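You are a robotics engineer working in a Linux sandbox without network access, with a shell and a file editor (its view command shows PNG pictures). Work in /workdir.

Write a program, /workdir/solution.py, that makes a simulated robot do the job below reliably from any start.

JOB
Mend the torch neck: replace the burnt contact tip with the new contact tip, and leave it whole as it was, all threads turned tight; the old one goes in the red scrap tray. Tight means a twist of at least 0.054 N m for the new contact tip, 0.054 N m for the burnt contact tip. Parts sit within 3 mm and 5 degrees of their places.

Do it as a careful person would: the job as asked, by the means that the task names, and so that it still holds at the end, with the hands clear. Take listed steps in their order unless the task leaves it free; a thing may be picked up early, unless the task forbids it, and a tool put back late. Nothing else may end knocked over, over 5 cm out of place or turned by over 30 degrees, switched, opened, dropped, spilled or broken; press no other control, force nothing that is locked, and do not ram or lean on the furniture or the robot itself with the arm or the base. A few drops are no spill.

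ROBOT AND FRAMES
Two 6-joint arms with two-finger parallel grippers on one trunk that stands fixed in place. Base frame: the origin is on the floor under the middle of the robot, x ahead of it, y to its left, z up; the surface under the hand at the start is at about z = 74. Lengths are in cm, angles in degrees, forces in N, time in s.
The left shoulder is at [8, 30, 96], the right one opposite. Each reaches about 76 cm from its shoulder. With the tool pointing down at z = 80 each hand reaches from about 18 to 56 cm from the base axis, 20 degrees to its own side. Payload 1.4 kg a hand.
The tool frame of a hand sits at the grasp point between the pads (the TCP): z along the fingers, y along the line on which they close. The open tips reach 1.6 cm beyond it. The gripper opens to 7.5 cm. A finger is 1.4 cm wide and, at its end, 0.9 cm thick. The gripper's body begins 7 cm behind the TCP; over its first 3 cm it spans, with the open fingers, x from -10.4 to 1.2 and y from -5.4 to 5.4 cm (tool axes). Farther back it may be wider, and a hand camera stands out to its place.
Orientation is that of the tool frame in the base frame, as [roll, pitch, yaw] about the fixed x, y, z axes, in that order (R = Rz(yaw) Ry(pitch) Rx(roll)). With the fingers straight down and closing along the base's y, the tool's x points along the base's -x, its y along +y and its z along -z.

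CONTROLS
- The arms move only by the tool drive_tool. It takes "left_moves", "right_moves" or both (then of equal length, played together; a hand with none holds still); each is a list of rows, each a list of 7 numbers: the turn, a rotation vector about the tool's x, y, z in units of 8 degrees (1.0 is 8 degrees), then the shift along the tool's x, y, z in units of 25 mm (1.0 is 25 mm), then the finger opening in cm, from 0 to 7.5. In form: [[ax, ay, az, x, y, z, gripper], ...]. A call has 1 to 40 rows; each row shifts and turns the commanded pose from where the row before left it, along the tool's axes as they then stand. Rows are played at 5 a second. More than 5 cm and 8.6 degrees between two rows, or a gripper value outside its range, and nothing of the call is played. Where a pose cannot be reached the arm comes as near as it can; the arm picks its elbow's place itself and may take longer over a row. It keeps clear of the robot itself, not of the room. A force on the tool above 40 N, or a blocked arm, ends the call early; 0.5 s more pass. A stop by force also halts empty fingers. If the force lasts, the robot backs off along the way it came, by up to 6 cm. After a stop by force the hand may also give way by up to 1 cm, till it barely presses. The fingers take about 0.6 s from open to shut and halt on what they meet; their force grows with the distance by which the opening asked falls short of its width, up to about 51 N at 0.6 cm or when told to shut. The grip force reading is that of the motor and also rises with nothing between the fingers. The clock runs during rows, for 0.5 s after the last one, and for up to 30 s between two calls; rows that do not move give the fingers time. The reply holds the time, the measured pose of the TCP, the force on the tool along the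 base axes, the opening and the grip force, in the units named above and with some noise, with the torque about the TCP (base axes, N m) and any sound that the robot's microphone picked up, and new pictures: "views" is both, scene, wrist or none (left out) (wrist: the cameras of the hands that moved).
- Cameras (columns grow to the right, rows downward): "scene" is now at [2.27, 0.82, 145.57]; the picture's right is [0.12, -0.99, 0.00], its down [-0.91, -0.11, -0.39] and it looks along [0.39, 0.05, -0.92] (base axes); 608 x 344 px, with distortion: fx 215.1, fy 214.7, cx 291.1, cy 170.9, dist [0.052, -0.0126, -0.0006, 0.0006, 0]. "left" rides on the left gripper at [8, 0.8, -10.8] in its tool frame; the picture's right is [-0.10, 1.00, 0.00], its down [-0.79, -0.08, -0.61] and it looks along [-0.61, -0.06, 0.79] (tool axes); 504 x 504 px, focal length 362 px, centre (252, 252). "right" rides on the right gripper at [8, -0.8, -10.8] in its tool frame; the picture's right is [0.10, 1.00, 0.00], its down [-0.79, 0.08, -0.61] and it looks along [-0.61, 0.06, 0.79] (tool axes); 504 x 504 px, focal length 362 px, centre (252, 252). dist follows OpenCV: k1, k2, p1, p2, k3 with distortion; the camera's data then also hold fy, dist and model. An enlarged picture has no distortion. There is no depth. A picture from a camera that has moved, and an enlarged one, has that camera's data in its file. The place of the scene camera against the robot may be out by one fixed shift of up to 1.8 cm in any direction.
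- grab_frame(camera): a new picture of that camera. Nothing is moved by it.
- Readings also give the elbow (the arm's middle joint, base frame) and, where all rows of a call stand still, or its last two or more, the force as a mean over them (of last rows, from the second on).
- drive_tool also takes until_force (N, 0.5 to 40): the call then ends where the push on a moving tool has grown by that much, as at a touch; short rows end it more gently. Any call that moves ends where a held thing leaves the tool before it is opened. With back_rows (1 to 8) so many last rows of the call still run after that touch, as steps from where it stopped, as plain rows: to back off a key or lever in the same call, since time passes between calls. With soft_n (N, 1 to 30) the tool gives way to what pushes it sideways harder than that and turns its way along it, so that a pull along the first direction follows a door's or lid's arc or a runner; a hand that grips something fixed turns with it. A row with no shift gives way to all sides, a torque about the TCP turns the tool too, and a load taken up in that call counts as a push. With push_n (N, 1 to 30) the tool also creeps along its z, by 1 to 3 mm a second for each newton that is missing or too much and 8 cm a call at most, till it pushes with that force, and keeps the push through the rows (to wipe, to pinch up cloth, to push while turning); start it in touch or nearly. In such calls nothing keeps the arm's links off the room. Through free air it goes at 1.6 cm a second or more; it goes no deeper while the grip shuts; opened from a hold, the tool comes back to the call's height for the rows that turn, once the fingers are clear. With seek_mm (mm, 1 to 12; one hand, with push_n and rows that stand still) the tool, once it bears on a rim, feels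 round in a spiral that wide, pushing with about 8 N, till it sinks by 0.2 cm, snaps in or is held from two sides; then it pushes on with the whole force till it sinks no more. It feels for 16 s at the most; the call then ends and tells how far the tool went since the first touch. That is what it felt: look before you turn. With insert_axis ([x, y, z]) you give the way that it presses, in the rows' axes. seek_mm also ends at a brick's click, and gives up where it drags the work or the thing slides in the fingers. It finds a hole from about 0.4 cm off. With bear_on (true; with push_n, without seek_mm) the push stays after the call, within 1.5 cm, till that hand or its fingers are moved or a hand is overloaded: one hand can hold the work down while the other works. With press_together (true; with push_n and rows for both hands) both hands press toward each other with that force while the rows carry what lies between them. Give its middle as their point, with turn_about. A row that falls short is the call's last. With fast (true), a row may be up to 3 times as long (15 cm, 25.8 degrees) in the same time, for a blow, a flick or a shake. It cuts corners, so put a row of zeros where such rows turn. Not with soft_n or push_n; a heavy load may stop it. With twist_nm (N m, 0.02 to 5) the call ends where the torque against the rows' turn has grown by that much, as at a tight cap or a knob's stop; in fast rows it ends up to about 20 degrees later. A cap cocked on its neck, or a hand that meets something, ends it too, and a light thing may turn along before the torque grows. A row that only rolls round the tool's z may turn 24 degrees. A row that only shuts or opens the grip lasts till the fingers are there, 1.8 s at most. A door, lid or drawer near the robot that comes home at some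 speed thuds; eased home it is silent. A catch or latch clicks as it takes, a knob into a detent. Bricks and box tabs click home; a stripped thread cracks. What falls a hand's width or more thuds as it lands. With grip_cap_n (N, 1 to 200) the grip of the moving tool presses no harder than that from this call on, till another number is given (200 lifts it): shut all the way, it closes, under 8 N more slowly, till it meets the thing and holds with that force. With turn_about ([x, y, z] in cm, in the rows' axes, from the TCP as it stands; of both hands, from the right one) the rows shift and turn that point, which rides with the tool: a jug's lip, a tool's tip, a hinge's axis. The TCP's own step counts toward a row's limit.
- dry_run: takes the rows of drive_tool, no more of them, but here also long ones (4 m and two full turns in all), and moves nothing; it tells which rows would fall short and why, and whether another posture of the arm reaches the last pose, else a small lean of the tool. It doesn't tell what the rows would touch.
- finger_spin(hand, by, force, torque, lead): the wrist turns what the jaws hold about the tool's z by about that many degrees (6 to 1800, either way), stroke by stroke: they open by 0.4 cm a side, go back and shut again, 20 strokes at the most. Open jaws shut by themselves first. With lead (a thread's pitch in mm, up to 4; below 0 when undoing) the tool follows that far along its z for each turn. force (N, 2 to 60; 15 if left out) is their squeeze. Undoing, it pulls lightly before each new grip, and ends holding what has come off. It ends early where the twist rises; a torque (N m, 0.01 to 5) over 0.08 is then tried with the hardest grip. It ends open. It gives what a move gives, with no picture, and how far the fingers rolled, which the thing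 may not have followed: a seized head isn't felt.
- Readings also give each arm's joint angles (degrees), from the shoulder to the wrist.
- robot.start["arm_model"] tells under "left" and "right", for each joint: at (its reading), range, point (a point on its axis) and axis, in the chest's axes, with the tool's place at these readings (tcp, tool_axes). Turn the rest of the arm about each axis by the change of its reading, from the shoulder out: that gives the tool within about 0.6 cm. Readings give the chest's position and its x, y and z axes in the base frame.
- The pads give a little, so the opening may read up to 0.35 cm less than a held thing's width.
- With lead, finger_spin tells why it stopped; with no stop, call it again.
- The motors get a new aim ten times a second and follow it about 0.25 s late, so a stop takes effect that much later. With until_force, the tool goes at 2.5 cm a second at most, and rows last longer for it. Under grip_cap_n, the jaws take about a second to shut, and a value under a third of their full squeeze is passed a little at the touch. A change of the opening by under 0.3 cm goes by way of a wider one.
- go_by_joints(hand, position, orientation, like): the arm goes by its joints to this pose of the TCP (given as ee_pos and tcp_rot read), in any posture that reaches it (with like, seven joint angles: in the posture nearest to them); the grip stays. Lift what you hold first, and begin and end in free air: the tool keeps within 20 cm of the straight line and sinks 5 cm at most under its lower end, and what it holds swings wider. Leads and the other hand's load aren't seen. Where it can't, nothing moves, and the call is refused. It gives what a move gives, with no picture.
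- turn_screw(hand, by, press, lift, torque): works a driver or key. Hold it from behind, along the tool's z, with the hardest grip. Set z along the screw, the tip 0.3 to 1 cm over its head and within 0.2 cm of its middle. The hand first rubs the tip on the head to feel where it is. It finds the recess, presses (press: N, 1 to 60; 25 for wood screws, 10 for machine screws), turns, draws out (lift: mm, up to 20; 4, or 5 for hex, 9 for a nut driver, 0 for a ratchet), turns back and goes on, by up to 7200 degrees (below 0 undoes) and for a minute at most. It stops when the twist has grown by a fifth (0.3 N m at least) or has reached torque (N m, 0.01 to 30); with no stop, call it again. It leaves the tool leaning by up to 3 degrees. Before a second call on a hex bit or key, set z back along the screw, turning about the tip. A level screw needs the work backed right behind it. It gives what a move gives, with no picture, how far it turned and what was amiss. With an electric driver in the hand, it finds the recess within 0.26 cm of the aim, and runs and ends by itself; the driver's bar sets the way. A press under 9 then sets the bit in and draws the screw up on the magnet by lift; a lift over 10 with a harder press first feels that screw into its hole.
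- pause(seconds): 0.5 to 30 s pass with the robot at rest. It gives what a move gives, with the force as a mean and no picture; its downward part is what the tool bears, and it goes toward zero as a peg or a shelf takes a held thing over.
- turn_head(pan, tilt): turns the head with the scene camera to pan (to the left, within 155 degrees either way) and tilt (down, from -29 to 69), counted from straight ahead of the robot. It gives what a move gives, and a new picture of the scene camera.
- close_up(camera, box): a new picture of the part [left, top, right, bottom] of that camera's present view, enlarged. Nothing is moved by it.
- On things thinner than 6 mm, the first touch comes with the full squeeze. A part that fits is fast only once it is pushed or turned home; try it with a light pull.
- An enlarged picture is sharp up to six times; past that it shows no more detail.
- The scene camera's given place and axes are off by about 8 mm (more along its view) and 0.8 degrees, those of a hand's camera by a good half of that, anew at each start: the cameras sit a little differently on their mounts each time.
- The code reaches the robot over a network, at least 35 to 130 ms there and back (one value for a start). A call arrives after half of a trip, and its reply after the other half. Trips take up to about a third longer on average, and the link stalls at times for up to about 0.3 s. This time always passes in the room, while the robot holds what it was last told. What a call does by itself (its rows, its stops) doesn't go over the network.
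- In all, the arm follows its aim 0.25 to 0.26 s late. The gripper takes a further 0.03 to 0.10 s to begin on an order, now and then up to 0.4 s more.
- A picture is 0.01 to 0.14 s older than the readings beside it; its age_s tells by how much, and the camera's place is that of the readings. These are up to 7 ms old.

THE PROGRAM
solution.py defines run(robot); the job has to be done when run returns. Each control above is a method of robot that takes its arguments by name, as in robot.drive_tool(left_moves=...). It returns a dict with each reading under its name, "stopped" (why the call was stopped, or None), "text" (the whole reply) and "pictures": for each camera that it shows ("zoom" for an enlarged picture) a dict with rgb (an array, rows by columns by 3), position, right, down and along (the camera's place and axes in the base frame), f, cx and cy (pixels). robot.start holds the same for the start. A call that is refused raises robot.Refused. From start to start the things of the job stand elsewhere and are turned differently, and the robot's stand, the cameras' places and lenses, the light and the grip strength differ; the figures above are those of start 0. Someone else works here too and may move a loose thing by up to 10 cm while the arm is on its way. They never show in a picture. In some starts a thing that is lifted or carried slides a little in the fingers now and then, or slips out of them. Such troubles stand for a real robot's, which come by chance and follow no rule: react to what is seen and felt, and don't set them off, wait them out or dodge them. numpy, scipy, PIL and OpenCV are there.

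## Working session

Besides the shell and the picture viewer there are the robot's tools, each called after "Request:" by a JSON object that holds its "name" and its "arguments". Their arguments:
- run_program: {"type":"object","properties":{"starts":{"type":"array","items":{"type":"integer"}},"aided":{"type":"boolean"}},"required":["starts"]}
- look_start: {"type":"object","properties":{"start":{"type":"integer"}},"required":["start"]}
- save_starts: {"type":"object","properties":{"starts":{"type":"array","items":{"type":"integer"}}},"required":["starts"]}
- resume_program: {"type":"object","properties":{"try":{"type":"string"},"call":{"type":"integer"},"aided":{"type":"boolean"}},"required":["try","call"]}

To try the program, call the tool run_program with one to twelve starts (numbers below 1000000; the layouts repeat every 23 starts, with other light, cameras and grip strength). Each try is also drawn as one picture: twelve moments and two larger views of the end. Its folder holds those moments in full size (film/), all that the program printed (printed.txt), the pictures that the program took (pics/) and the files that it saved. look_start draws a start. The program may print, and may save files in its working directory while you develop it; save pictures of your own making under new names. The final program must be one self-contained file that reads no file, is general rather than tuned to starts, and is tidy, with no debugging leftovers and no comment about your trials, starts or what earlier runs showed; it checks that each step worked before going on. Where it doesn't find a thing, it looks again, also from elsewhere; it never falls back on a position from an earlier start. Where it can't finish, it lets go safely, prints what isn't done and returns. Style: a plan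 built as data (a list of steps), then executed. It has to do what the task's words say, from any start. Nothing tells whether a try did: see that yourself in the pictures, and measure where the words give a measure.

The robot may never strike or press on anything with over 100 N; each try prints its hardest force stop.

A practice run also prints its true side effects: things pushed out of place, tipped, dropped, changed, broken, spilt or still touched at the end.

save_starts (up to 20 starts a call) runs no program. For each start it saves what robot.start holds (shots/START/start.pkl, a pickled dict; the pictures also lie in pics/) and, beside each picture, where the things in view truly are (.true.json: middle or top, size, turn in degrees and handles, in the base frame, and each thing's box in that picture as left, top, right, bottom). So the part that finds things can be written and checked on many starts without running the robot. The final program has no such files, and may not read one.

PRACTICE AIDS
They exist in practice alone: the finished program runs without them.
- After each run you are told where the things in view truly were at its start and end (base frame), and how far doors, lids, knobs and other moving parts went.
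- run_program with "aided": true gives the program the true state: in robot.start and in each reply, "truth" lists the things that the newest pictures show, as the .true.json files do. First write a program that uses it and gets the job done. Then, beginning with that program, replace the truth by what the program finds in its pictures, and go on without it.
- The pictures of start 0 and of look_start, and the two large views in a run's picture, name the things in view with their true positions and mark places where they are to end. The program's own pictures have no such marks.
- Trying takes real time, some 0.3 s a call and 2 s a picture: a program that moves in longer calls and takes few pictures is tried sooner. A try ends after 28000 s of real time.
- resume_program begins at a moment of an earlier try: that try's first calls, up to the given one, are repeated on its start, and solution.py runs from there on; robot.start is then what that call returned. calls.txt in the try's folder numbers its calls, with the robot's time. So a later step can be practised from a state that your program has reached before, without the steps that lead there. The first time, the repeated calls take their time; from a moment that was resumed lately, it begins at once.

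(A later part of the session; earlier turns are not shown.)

```bash
cd /workdir; ls; ls src bak tools tmp | head -120; wc -l src/*.py; md5sum solution.py bak/final_c10.py
```

```text
__pycache__
bak
log.txt
pics
runs
shots
solution.py
src
start0
tmp
tools
bak:
final_c10.py
final_c8.py
final_c9.py
src_c10
src_c4
src_c5
src_c6
src_c7
src_c8
src_c9

src:
a_base.py
b_arm.py
c_fit.py
d_eye.py
dbg.py
e_hand.py
f_job.py
head.py
x_dry.py
z_dev.py
z_drop.py
z_far.py
z_lay.py
z_slip.py
z_wall.py

tmp:
cal.py
cov.pkl
cov.py
cov2.py
cov3.py
cov4.py
cov5.py
cov6.py
dry.py
dry2.py
e1.py
e10.py
e11.py
e12.py
e13.py
e14.py
e15.py
e2.py
e3.py
e4.py
e5.py
e6.py
e7.py
e8.py
e9.py
ed10.py
ed9.py
f1.py
f2.py
f3.py
f4.py
fing.pkl
fits8.pkl
g1.py
g2.py
h1.py
j1.py
j2.py
j3.py
k.py
k1.py
k2.py
log.pkl
log.txt
m.png
m0.png
m1.png
mock.py
offs.py
p2.py
p3.py
p4.py
prof.py
q1.py
q2.py
r1.py
r2.py
r3.py
r4.py
rect.py
rect2.py
rect3.py
res.py
rj.py
s1.py
s2.py
s3.py
s4.py
s5.py
smoke.py
sv.py
sv1.py
sv2.py
t1.py
t11.py
t12.py
t13.py
t14.py
t2.py
top.py
v1.py
v2.py

tools:
build.sh
ends.py
ends2.py
final.sh
joints.py
kin.py
   116 src/a_base.py
   316 src/b_arm.py
   231 src/c_fit.py
   219 src/d_eye.py
    58 src/dbg.py
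   456 src/e_hand.py
   755 src/f_job.py
     9 src/head.py
    22 src/x_dry.py
     6 src/z_dev.py
    35 src/z_drop.py
    21 src/z_far.py
    18 src/z_lay.py
    15 src/z_slip.py
    34 src/z_wall.py
  2311 total
ee4fb6b68236a980b0496961838b6cb9  solution.py
e79848c0258185e17e24f9b9c75859e8  bak/final_c10.py
```

```bash
cd /workdir; cat src/f_job.py
```

```text
# ---------------------------------------------------------------- the job

STROKE = 120            # degrees by which one stroke turns a tip
MOST_STROKES = 30
SCREW_GRIP = 4.4        # the height at which the fingers turn a tip
STROKE_RISE = 0.04      # how far a tip travels in one stroke
CLUTCH_GRIP = 40        # N: the pads slip on a tip well above the twist that is asked, and spare the thread
TIGHT_TWIST = 0.054     # N m
SNAP_PUSH = 18.5        # N: a hand that can push this hard gets the nozzle home
MOST_LEAN = 3.2         # a nozzle that leans more than this is fitted anew
PECKS = (0, 0, -0.12, 0.12, -0.24, 0.24, 0, -0.36, 0.36, -0.18, 0.18, 0)    # shifts along the camera's ray, for a search
ATTEMPTS = 10


class Job:
    """The steps of the job, and what has been done of it."""

    def __init__(self, robot):
        self.robot, self.bench = robot, Bench()
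        self.hands = [Hand(robot, side, self.bench) for side in ("left", "right")]
        self.hand = self.box = self.picture = self.dark_at_first = None
        self.cramped = None    # a part that can't be seen or gripped where it is
        self.misses = []       # the tool poses from which a cramped part could not be slid away
        self.serving = {}      # which holds are known to serve at the neck, with the bench as it is now
        self.offers = 0        # how often the held part has been brought to the neck
        self.refits = 0        # how often the nozzle has been pulled off again
        self.pans = itertools.cycle([0, 25, -25])
        self.thread = 0        # degrees that it took to undo the burnt tip
        self.scrapped = self.tight = self.closed = False

    # -- looking over the bench

    def overview(self):
        """A picture of the bench from the head, with both hands out of its way."""
        for hand in self.hands:
            hand.rest()
        picture = self.robot.close_up(camera="scene", box=self.box)["pictures"]["zoom"]
        self.picture = dict(picture, camera=camera_pose(picture), cast=colour_cast(picture["rgb"]))
        note("overview", picture=self.picture)
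        return self.picture

    def look_round(self):
        bench = self.bench
        view = self.robot.turn_head(pan=next(self.pans), tilt=58)["pictures"]["scene"]
        corners = [(x, y, TABLE) for x in (18, 76) for y in (-42, 42)]
        corners = np.clip(pixel(view, apply(np.linalg.inv(camera_pose(view)), corners)), 0, view["rgb"].shape[1::-1])
        self.box = np.r_[corners.min(0), corners.max(0)].astype(int).tolist()
        picture = self.overview()
        if not bench.find_neck(picture):
            raise Trouble("the torch neck is not to be seen")
        if not bench.find_tray(picture):
            raise Trouble("the scrap tray is not to be seen")
        self.dark_at_first = cv2.dilate(sooty(picture), np.ones((3, 3), np.uint8))
        bench.nozzle.place, bench.burnt.place = Sighting(bench.neck, UP), Sighting(bench.neck + SEAT_HEIGHT * UP, UP)
        self.survey(picture)
        others = [bench.tray[:3, 3]] + ([bench.new.middle()] if bench.new.place else [])
        self.hand = min(self.hands, key=lambda hand: max(hand.reach(bench.neck) + 12, *map(hand.reach, others)))

    def survey(self, picture=None):
        """Bring what is known of the loose things up to date."""
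        bench, picture = self.bench, picture or self.overview()
        bench.find_leaflet(picture)
        bench.find_tray(picture)
        self.serving = {}
        for part in bench.parts:
            if bench.on_neck(part) or (part is bench.burnt and self.scrapped) or (self.hand and self.hand.part is part):
                continue
            colour = part.colour(picture) * (1 - self.dark_at_first if part is bench.burnt else 1)
            part.likely = [guesses[0] for guesses in bench.candidates(part, picture, colour)[:3]]
            if part.likely and part.likely[0].quality > 0.65:
                part.place = part.likely[0]
            note("survey", name=part.name, likely=[(p.origin, p.axis, round(p.quality, 2)) for p in part.likely])

    def search(self, part):
        """Look for a part with the hand camera: wherever the head sees something like it, then all round the neck
        and behind the tray."""
        hand, neck = self.hand, self.bench.neck
        across = heading(hand.bearing(neck) + 90)
        points = [place.at(part.shape.middle) for place in dict.fromkeys(part.likely + [part.place]) if place is not None]
        looks = [(point, 0) for point in points] + list(itertools.product(points[:1], (-75, 75)))
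        looks += [(neck + aside * across, offset) for offset, aside in
                  ((-70, 0), (70, 0), (0, 0), (0, 15), (0, -15), (-70, -14), (70, 14))]
        behind_tray = self.bench.tray[:3, 3] + 6 * unit(self.bench.tray[:3, 3] * (1 - UP)) + 3 * UP
        looks += [(behind_tray, offset) for offset in (-90, -45, 45, 90)]
        best = None
        for point, offset in looks:
            yaw = hand.bearing(point) + offset
            if not any(hand.look_from(point + rise * UP - 9 * heading(yaw), yaw, 0) for rise in (9, 14, 19)):
                continue
            found = hand.examine(part, neck, 40)
            if found is not None and (best is None or found.quality > best.quality):
                best = found
                if best.quality > CLEAR_VIEW:
                    break
        part.place = best
        if best is None:
            self.cramped = part
            raise Trouble("the %s is not to be seen" % part.name)

    def look_at_neck(self):
        """See whether a part that has been lost sits on the neck."""
        bench, hand = self.bench, self.hand
        lost = [part for part in bench.parts if part.place is None and part is not hand.part]
        lost = [part for part in lost if not (part is bench.burnt and self.scrapped)]
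        if not lost or hand.part is not None or not hand.calibrated:
            return
        yaw = hand.bearing(bench.neck)
        if not hand.look_from(bench.neck + 11 * UP - 4 * heading(yaw), yaw, 15):
            return
        hand.fingers(7.5)
        for part in lost:
            place = Sighting(bench.neck + UP * (0 if part is bench.nozzle else SEAT_HEIGHT), UP)
            found = hand.sight(part.shape, part.colour, place, 1.2, 4)
            if found is not None and np.linalg.norm(found.origin - place.origin) < 1.2:
                part.place = place

    # -- fetching and putting down

    def use(self, hand):
        if hand is not self.hand:
            self.hand.rest()
            self.hand = hand
        if not hand.calibrated:
            hand.calibrate()

    def yaws_at_neck(self, hand, part, hold):
        """The span of yaws in which the hand can fit a part that it holds so, or None. A tip needs room for a stroke;
        the nozzle goes back turned as it was, unless that is far off the arm's bearing."""
        if lean_of(hold) < -30:    # the part would hide the holder from the camera
            return None
        neck, opening = self.bench.neck, 2 * part.shape.radius
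        if part is self.bench.nozzle:
            aside = wrapped(hand.gripped_at - part.turned - hand.bearing(upright(hold, neck, 0)[:3, 3]))
            heights, span, aside = (0, 8), 0, aside if abs(aside) < 50 else 0
        else:
            heights, span, aside = (SEAT_HEIGHT + 0.4, 6), STROKE, 0
        yaws = hand.widest_turn(lambda yaw: [upright(hold, neck + h * UP, yaw) for h in heights], span, opening, aside)
        return yaws if yaws and yaws[1] - yaws[0] >= span / 3 else None

    def serves(self, hand, part, tool):
        """Whether the hand could take a part, gripped in this pose, to where it has to go."""
        hold = part.place.moved(np.linalg.inv(tool))
        if part is self.bench.burnt:
            reaches = [other.reach(self.bench.tray[:3, 3]) for other in self.hands]
            return hand.reach(self.bench.tray[:3, 3]) <= max(50, min(reaches))
        if self.bench.on_neck(part):
            return not self.tight or (hand.calibrated and hand.hardest_push(hold.origin, hand.solve(tool)) > 1.15 * SNAP_PUSH)
        key = hand, part, round(lean_of(hold) / 3)
        if key not in self.serving:
            self.serving[key] = self.yaws_at_neck(hand, part, hold) is not None
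        return self.serving[key]

    def grips(self, part, skip):
        """The grips (hand, yaw, lean) within reach that touch only the parts in `skip`, the best first,
        each with whether it serves."""
        grips = [(cost + (hand is not self.hand) * (1 if hand.calibrated else 2.5), hand, yaw, lean)
                 for hand in self.hands for cost, yaw, lean in hand.grips(part, skip)]
        for _, hand, yaw, lean in sorted(grips, key=lambda grip: grip[0]):
            tool = grip_pose(part, yaw, lean)
            if all(hand.solve(t, margin=4) is not None for t in (tool, backed(tool, HOVER), hand.lifted(part, tool))):
                yield (hand, yaw, lean), self.serves(hand, part, tool)

    def choose_grip(self, part):
        """The hand, yaw and lean with which a part is best picked up, or None. If need be, a finger may brush a loose tip."""
        for skip in ([part], [part, self.bench.burnt, self.bench.new]):
            fallback = None
            for grip, serves in self.grips(part, skip):
                if serves:
                    note("grip", name=part.name, hand=grip[0].side, yaw=round(wrapped(grip[1] - grip[0].bearing(part.middle()))), lean=grip[2])
                    return grip
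                fallback = fallback or grip
            if fallback is not None:
                note("grip", name=part.name, fallback=fallback[0].side, yaw=round(wrapped(fallback[1] - fallback[0].bearing(part.middle()))), lean=fallback[2])
                return fallback
        return None

    def handy(self, part, place):
        """Whether there would be a grip that serves if the held part came to rest at a place, or a little askew of it."""
        def works(degrees):
            part.place = place.moved(swung(np.eye(4), place.at(part.shape.middle), UP * math.radians(degrees)))
            found = any(serves for _, serves in self.grips(part, [part]))
            part.place = None
            return found
        return works(0) if place.standing() else works(-10) and works(10)

    def hover_at(self, part):
        """Bring open fingers before a part, following it if it is not where it was. Returns the grip that is meant."""
        bench, seen = self.bench, self.bench.on_neck(part)
        for _ in range(5):
            if not seen:
                self.survey()
                if part.place is None or part.doubted or self.choose_grip(part) is None:
                    self.search(part)
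            if part is bench.burnt and bench.in_tray(part.middle()):
                raise Trouble("the burnt tip is in the scrap tray already")
            part.doubted, guess, grip = True, part.place, self.choose_grip(part)
            if not bench.on_neck(part) and (grip is None or len(part.tried) > 2):
                self.cramped = part
            if grip is None or self.cramped is part:
                raise Trouble("there is no way to grip the %s where it is" % part.name)
            hand, yaw, lean = grip
            self.use(hand)
            part.tried.append(grip)
            hand.fingers(2 * part.shape.radius + 2.2, grip_cap_n=200)
            hand.go(backed(grip_pose(part, yaw, lean), HOVER))
            if bench.on_neck(part):
                part.place = hand.sight(part.shape, part.colour, guess, 2.5, 3)
                if part.place is None:
                    raise Trouble("the %s is not to be seen on the neck" % part.name)
            else:
                part.place = hand.examine(part, part.middle(), 12)
            seen = part.place is not None
            if seen and np.linalg.norm(part.place.origin - guess.origin) < 1.5 and angle(part.place.axis, guess.axis) < 15:
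                return grip
            note("ELSEWHERE", name=part.name, guess=guess.origin, found=part.place and part.place.origin)
            part.tried.pop()
        raise Trouble("the %s is not where it seems to be" % part.name)

    def fetch(self, part):
        """Have a part in the fingers, wherever it is now."""
        if self.hand.part is part:
            return
        if self.hand.part is not None:
            self.put_down()
        hand, yaw, lean = self.hover_at(part)
        hand.close_in(part, yaw, lean)
        tool = hand.tool()
        target = hand.lifted(part, tool)
        if self.bench.on_neck(part) and not hand.pull(4.8, 1.2):
            raise Trouble("the %s does not come off" % part.name)
        part.place = None
        hand.slide(shifted(tool, UP * max(2.0, (hand.tool() - tool)[2, 3] + 0.5)), 0.5)
        hand.slide(target, 0.6)
        hand.feel()
        part.doubted, part.tried = False, []

    def choose_drag(self, part):
        """The hand, tool pose, opening and shift with which a part is best slid into the open, or None.
        Where there is no room to pinch a lying part, it may be pushed lengthwise."""
        bench, axis = self.bench, yaw_of(part.place.axis)
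        middle, bare = part.middle(), bench.bare(self.picture)
        edge = brink(bare)

        def gaps(shift):
            return bench.distances(np.linspace(middle, middle + shift, 11), [part])

        def cost(shift):
            point = middle + shift
            free = min(bare[tuple(cell_of(point))] + 2, gaps(shift)[-1] + 1, 0.7 * np.linalg.norm((point - bench.neck)[:2]), 7)
            stretch = max(abs(self.hand.reach(point) - 37) - 7, 0)
            return 0.1 * np.linalg.norm(shift) + 0.2 * stretch + 0.2 * edge[tuple(cell_of(point))] - free

        def outward(turns):
            shifts = [far * heading(axis + off) for far in (4, 7, 10, 13) for off in turns]
            return sorted((s for s in shifts if (np.diff(np.minimum(gaps(s), part.shape.length / 2 + 1)) > -0.1).all()), key=cost)

        def ways(stands, shifts):
            descents = [(price + (hand is not self.hand) + 3 * sum(np.abs(tool - t).max() < 0.3 for t in self.misses),
                         hand, tool, opening) for hand in self.hands for price, tool, opening in hand.descents(part, stands)]
            for _, hand, tool, opening in sorted(descents, key=lambda descent: descent[0]):
                if all(hand.solve(shifted(tool, rise * UP)) is not None for rise in (0, HOVER)):
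                    yield from ((hand, tool, opening, shift) for shift in shifts if hand.can_slide(part, tool, opening, shift))
        lengthwise = [] if part.place.standing() else filter(None, (outward([off]) for off in (0, 20, 160, 180, 200, 340)))
        pushes = (way for shifts in sorted(lengthwise, key=lambda shifts: cost(shifts[0]))
                  for way in ways(functools.partial(pokes, way=unit(shifts[0])), shifts))
        return next(itertools.chain(ways(pinches, outward(range(0, 360, 20))[:15]), pushes), None)

    def drag(self, part):
        """Pinch or push a part and so slide it into the open; whether there was a way to."""
< truncated lines 272-445 >
..., foot = self.hand, self.hand.hold.origin
        way, step = hand.shoulder_way(foot)
        over = hand.tool(hand.trace([upright(hand.hold, aim, yaw)])[0] + 0.6 * step)
        hand.settle(over, foot, (0.06, 0.06, 0.25, 1.2, 8), 8, way)
        over = hand.tool()
        hand.bob(foot, aim[2] - depth)
        hand.feel()
        return over

    def feel_in(self, yaw, depth, sunk, aside):
        """Peck at the holder's top till the held part's foot goes `sunk` deeper than it does on the rim; a first
        peck `aside` gauges that rim. Returns the point at which the foot went in."""
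        hand = self.hand
        mouth = self.line_up(yaw, 0.8)
        aim, rests = mouth + aside * heading(yaw + 90), []
        for shift in PECKS:
            over = self.peck(aim, yaw, depth)
            level = apply(hand.tool(), hand.hold.origin)[2]
            rim = np.median([apply(tool, hand.hold.origin)[2] for tool in rests] or [mouth[2] - 0.25])
            note("peck", aim=aim - mouth, foot=apply(hand.tool(), hand.hold.origin) - mouth, rim=round(rim - mouth[2], 2), force=hand.force)
            if level < rim - sunk and (rests or not aside):
                return aim
            rests.append(hand.tool())
            hand.check_hold()
            # A picture tells little along the camera's ray; that the foot rests on the rim makes up for it.
            foot = apply(hand.tool(), hand.hold.origin)
            off, along = foot - self.mouth(), unit(foot - hand.camera()[:3, 3])
            note("off", seen=off, along=along)
            if off[2] < -sunk - 0.08 and np.linalg.norm(off[:2]) < 0.2:    # a part that slides in the fingers spoils the gauge
                return aim
            off -= along * off[2] * along[2] / (along[2] ** 2 + 0.07)
            start = apply(over, hand.hold.origin)
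            aim = start + hand.shoulder_way(hand.hold.origin)[0] * (mouth - start)[2]
            aim[:2] += shift * unit(along[:2]) - off[:2]
            hand.bob(hand.hold.origin, foot[2] + 0.75)
        raise Trouble("the %s does not go over the holder's top" % hand.part.name)

    def bring_to_neck(self, part, height):
        """Fetch a part and hold it over the neck. Returns the span of yaws that is open to the hand."""
        self.offers = self.offers + 1 if self.hand.part is part else 1
        self.fetch(part)
        hand = self.hand
        yaws = self.yaws_at_neck(hand, part, hand.hold) if hand.check_hold() and self.offers <= 3 else None
        if yaws is None:
            self.put_down()
            raise Trouble("the %s has to be gripped anew" % part.name)
        hand.go(upright(hand.hold, self.bench.neck + height * UP, yaws[1]))
        hand.anchor()
        return yaws

    # -- the steps

    def calibrate(self):
        self.hand.calibrate()

    def take_nozzle_off(self):
        self.fetch(self.bench.nozzle)
        self.hand.check_hold()
        self.put_down()

    def make_room(self):
        """Drag the cramped part into the open; failing that, move the nozzle, which may hide or block it."""
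        part, nozzle = self.cramped, self.bench.nozzle
        self.cramped, part.tried = None, []
        if part.place is not None and self.drag(part):
            return
        if part is not nozzle and nozzle.place is not None and not self.bench.on_neck(nozzle):
            before = nozzle.middle()
            if part.place is None or np.linalg.norm(part.middle() - before) < 12:
                self.fetch(nozzle)
                self.hand.check_hold()
                self.put_down([before] + ([] if part.place is None else [part.middle()]))

    def unscrew(self):
        hand, burnt = self.hand, self.bench.burnt
        start, degrees = self.reach_for_tip(1)
        for _ in range(MOST_STROKES):
            self.stroke(burnt, start, degrees, 200)
            self.thread += degrees
            tool = hand.tool()
            if hand.comes_free():
                hold = Sighting(self.bench.neck + (MOUTH_HEIGHT - 0.3) * UP, UP).moved(np.linalg.inv(tool))
                hand.part, hand.hold, burnt.place = burnt, hold, None
                hand.slide(shifted(tool, 3.5 * UP), 0.5)
                return hand.feel()
            self.stroke_back(start, degrees)
        raise Trouble("the burnt tip does not come loose")

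    def scrap(self):
        bench, burnt = self.bench, self.bench.burnt
        if self.hand.part is not burnt:
            self.scrapped = burnt.place is not None and bench.in_tray(burnt.middle())
            if self.scrapped:
                return
            self.fetch(burnt)
        hand = self.hand
        for _ in range(2):
            tray, target = bench.tray, self.way_into_tray()
            if np.abs(hand.miss(shifted(target, HOVER * UP), HELD, (1.2, 1.2, 1.2, 5, 10))[0]).max() > 1:
                hand.go(shifted(target, HOVER * UP))
                self.look_at_tray()
        hand.anchor()
        for height in (4, 0):
            if np.linalg.norm((bench.tray - tray)[:3, 3]) > 1.5:
                raise Trouble("the scrap tray has moved")
            hand.slide(shifted(target, height * UP), 0.6)
            self.look_at_tray()
        if not bench.in_tray(apply(hand.tool(), hand.hold.at(burnt.shape.middle)), margin=1.5):
            raise Trouble("the scrap tray has moved")
        hand.let_go(HOVER)
        picture = hand.snap()
        note("hand", arm=hand, picture=picture)
        bench.find_tray(picture)
        self.scrapped = any(bench.in_tray(guesses[0].at(burnt.shape.middle)) for guesses in bench.candidates(burnt, picture))
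        if not self.scrapped:
            self.survey()
            self.scrapped = burnt.place is None or bench.in_tray(burnt.middle())

    def way_into_tray(self):
        """The tool pose in which the held part is let go, as near the middle of the tray's floor as can be."""
        hand = self.hand
        for across, height, along in itertools.product((0, -1.3, 1.3), (0.3, 1.5), (0, -2.5, 2.5)):
            point = apply(self.bench.tray, [along, across, TRAY_FLOOR + height])
            way = next(hand.ways_down(point, [15, -8, 0, 8, 22, 30, 38, 45, 52], HOVER), None)
            if way is not None:
                note("tray_way", along=along, height=height, yaw=round(way[0] - hand.bearing(point)), lean=way[1])
                return hand.laid(point, *way)
        self.put_down()
        raise Trouble("the scrap tray is out of the %s hand's reach" % hand.side)

    def look_at_tray(self):
        self.hand.feel()
        if not self.bench.find_tray(self.hand.snap()):
            picture = self.robot.close_up(camera="scene", box=self.box)["pictures"]["zoom"]
            if not self.bench.find_tray(dict(picture, camera=camera_pose(picture), cast=self.picture["cast"])):
                raise Trouble("the scrap tray is not to be seen")

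    def start_tip(self):
        new = self.bench.new
        low, high = self.bring_to_neck(new, 5.5)
        hand = self.hand
        for _ in range(3):
            self.feel_in(high, depth=0.7, sunk=0.14, aside=0.45)
            hand.anchor()
            hand.follow(hand.arc(shifted(hand.tool(), -0.35 * UP), self.bench.neck, low - high, -STROKE_RISE))
            note("turned", foot=apply(hand.tool(), hand.hold.origin) - self.bench.neck, force=hand.force)
            hand.feel()
            if not hand.comes_free():
                break
            hand.slide(shifted(hand.tool(), 1.5 * UP), 0.4)
            hand.feel()
            hand.go(upright(hand.hold, self.bench.neck + 5 * UP, high))
        else:
            raise Trouble("the new tip does not take the thread")
        new.place = Sighting(self.bench.neck + SEAT_HEIGHT * UP, UP)
        hand.let_go(4)
        if math.isinf(self.seating(new, MOUTH_HEIGHT - 0.4)[0]):
            new.place = None
            raise Trouble("the new tip did not stay in the holder")

    def tighten(self):
        """Turn till the tip sits on its shoulder and the pads slip on it against more than the twist that is asked."""
        hand, new = self.hand, self.bench.new
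        start, degrees = self.reach_for_tip(-1)
        twists = []
        for count in range(1, MOST_STROKES):
            twists.append(self.stroke(new, start, degrees, CLUTCH_GRIP))
            self.stroke_back(start, degrees)
            if count * abs(degrees) > self.thread and count > 2 and min(twists[-2:]) > TIGHT_TWIST + 0.04:
                if self.seating(new, SEAT_HEIGHT)[0] < SEAT_HEIGHT + 0.2:
                    self.tight = True
                    return hand.let_go()
        raise Trouble("the new tip does not come tight")

    def set_nozzle(self):
        """Set the nozzle over the holder. A hand whose posture is too soft to push it home lets go."""
        nozzle = self.bench.nozzle
        yaw = self.bring_to_neck(nozzle, 8)[1]
        hand = self.hand
        hand.slide(upright(hand.hold, self.line_up(yaw, 4.1) + 0.9 * UP, yaw), 0.4)
        foot = self.feel_in(yaw, depth=1.4, sunk=0.5, aside=0) + (LOOSE_HEIGHT - MOUTH_HEIGHT) * UP
        nozzle.place = Sighting(foot, UP)
        note("push_power", most=hand.hardest_push(hand.hold.origin, hand.q), lean=lean_of(hand.hold))
        if hand.hardest_push(hand.hold.origin, hand.q) < SNAP_PUSH:
            self.leave_nozzle()

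    def leave_nozzle(self):
        """Leave the nozzle loose on the neck, to be gripped anew."""
        hand = self.hand
        hand.feel()
        hand.slide(upright(hand.hold, self.bench.nozzle.place.origin + 0.4 * UP, hand.yaw()), 0.25)
        hand.let_go(HOVER)

    def push_nozzle(self):
        """Push till the nozzle snaps on, try it with a light pull, and see that it sits home and upright."""
        bench, nozzle = self.bench, self.bench.nozzle
        if self.hand.part is not nozzle:
            hand, yaw, lean = self.hover_at(nozzle)
            hand.close_in(nozzle, yaw, lean)
            hand.check_hold()
        hand, home = self.hand, np.r_[nozzle.place.origin[:2], bench.neck[2]]
        target = upright(hand.hold, home, hand.yaw())
        aims = hand.led(hand.line(target, 0.25))
        pushes = [aims[-1] + force * hand.per_newton(hand.hold.origin, hand.q) for force in range(2, 33, 2)]
        aims += [aim for aim in pushes if np.linalg.norm((hand.tool(aim) - target)[:3, 3]) < LONGEST_LEAD]
        snapped = False
        for first in range(0, len(aims), 2):
            hand.send(aims[first:first + 2])
            note("push", foot=apply(hand.tool(), hand.hold.origin) - home, force=hand.force, tilt=np.degrees(hand.hold.moved(hand.tool()).axis[:2]))
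            if snapped or hand.force[2] > 32:
                break
            snapped = "snap" in hand.reply["text"] and (apply(hand.tool(), hand.hold.origin) - home)[2] < 0.6
        hand.anchor()
        if hand.comes_free():
            self.leave_nozzle()
            raise Trouble("the nozzle does not snap on")
        nozzle.place = Sighting(bench.neck, UP)
        hand.let_go(HOVER)
        height, lean = self.seating(nozzle, 0)
        if height > (0.25 if snapped else 0.12):
            raise Trouble("the nozzle is not home")
        if lean > MOST_LEAN and self.refits < 2:
            self.refits += 1
            self.fetch(nozzle)
            raise Trouble("the nozzle snapped on askew")
        self.closed = True

    def withdraw(self):
        for hand in self.hands:
            hand.rest()

    # -- after trouble

    def recover(self):
        """Get the hand clear, keeping only a part that is loose in it, and look at the bench anew."""
        hand = self.hand
        if hand is None:
            return
        hand.read(self.robot.pause(seconds=1.0))
        hand.anchor()
        part = hand.part
        if part is not None and hand.opening > 0.5:
            part.place = hand.hold.moved(hand.tool())
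            if not self.bench.on_neck(part) or hand.comes_free():
                by_neck = np.linalg.norm(part.place.origin - self.bench.neck - 4 * UP) < 5.5
                lift = max(0, (self.bench.neck[2] + 8 if by_neck else TABLE + 5) - part.place.origin[2])
                part.place = None
                return hand.slide(shifted(hand.tool(), lift * UP), 0.5)
        elif part is not None:
            part.place = hand.part = None
        if hand.grip < 1 or hand.clearance(hand.q) < 2:
            hand.let_go(4)
        self.look_at_neck()
        self.survey()


Step = collections.namedtuple("Step", "name act done")
PLAN = [
    Step("find the torch neck and the scrap tray", Job.look_round, lambda job: job.hand is not None),
    Step("calibrate the hand on the neck", Job.calibrate, lambda job: job.hand.calibrated),
    Step("take the nozzle off", Job.take_nozzle_off,
         lambda job: job.tight or not (job.bench.on_neck(job.bench.nozzle) or job.hand.part is job.bench.nozzle)),
    Step("make room to grip a cramped part", Job.make_room, lambda job: job.cramped is None),
    Step("unscrew the burnt tip", Job.unscrew, lambda job: not job.bench.on_neck(job.bench.burnt)),
    Step("put the burnt tip in the scrap tray", Job.scrap, lambda job: job.scrapped),
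    Step("start the new tip in its thread", Job.start_tip, lambda job: job.bench.on_neck(job.bench.new)),
    Step("screw the new tip tight", Job.tighten, lambda job: job.tight),
    Step("set the nozzle on the neck", Job.set_nozzle, lambda job: job.bench.on_neck(job.bench.nozzle)),
    Step("push the nozzle home", Job.push_nozzle, lambda job: job.closed),
    Step("draw the hands clear", Job.withdraw, lambda job: all(hand.resting() for hand in job.hands)),
]
# What is left to do when a step of the plan can't be finished.
RETREAT = [
    Step("put down what the hand holds", Job.put_down, lambda job: job.hand is None or job.hand.part is None),
    PLAN[-1],
]


def attempt(job, act):
    """Whether an action went through; whatever stops it, the hand must not be left where it is."""
    try:
        act(job)
    except Exception as trouble:
        print("Trouble:", trouble)
        note("TROUBLE", what=trouble if isinstance(trouble, Trouble) else "CRASH " + traceback.format_exc())
        return False
    return True


def carry_out(job, plan):
    """Keep taking the first step that is not done. Returns whether all of them got done."""
    tries = collections.Counter()
    while True:
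        step = next((step for step in plan if not step.done(job)), None)
        if step is None:
            return True
        tries[step] += 1
        if tries[step] > ATTEMPTS:
            return False
        note("STEP", name=step.name)
        if not attempt(job, step.act):
            attempt(job, Job.recover)


def run(robot):
    job = Job(robot)
    if carry_out(job, PLAN):
        print("Done: the new tip is tight, the nozzle is on, and the burnt tip is in the scrap tray.")
    else:
        carry_out(job, RETREAT)
        print("Not done:", "; ".join(step.name for step in PLAN if job.hand is None or not step.done(job)))
```

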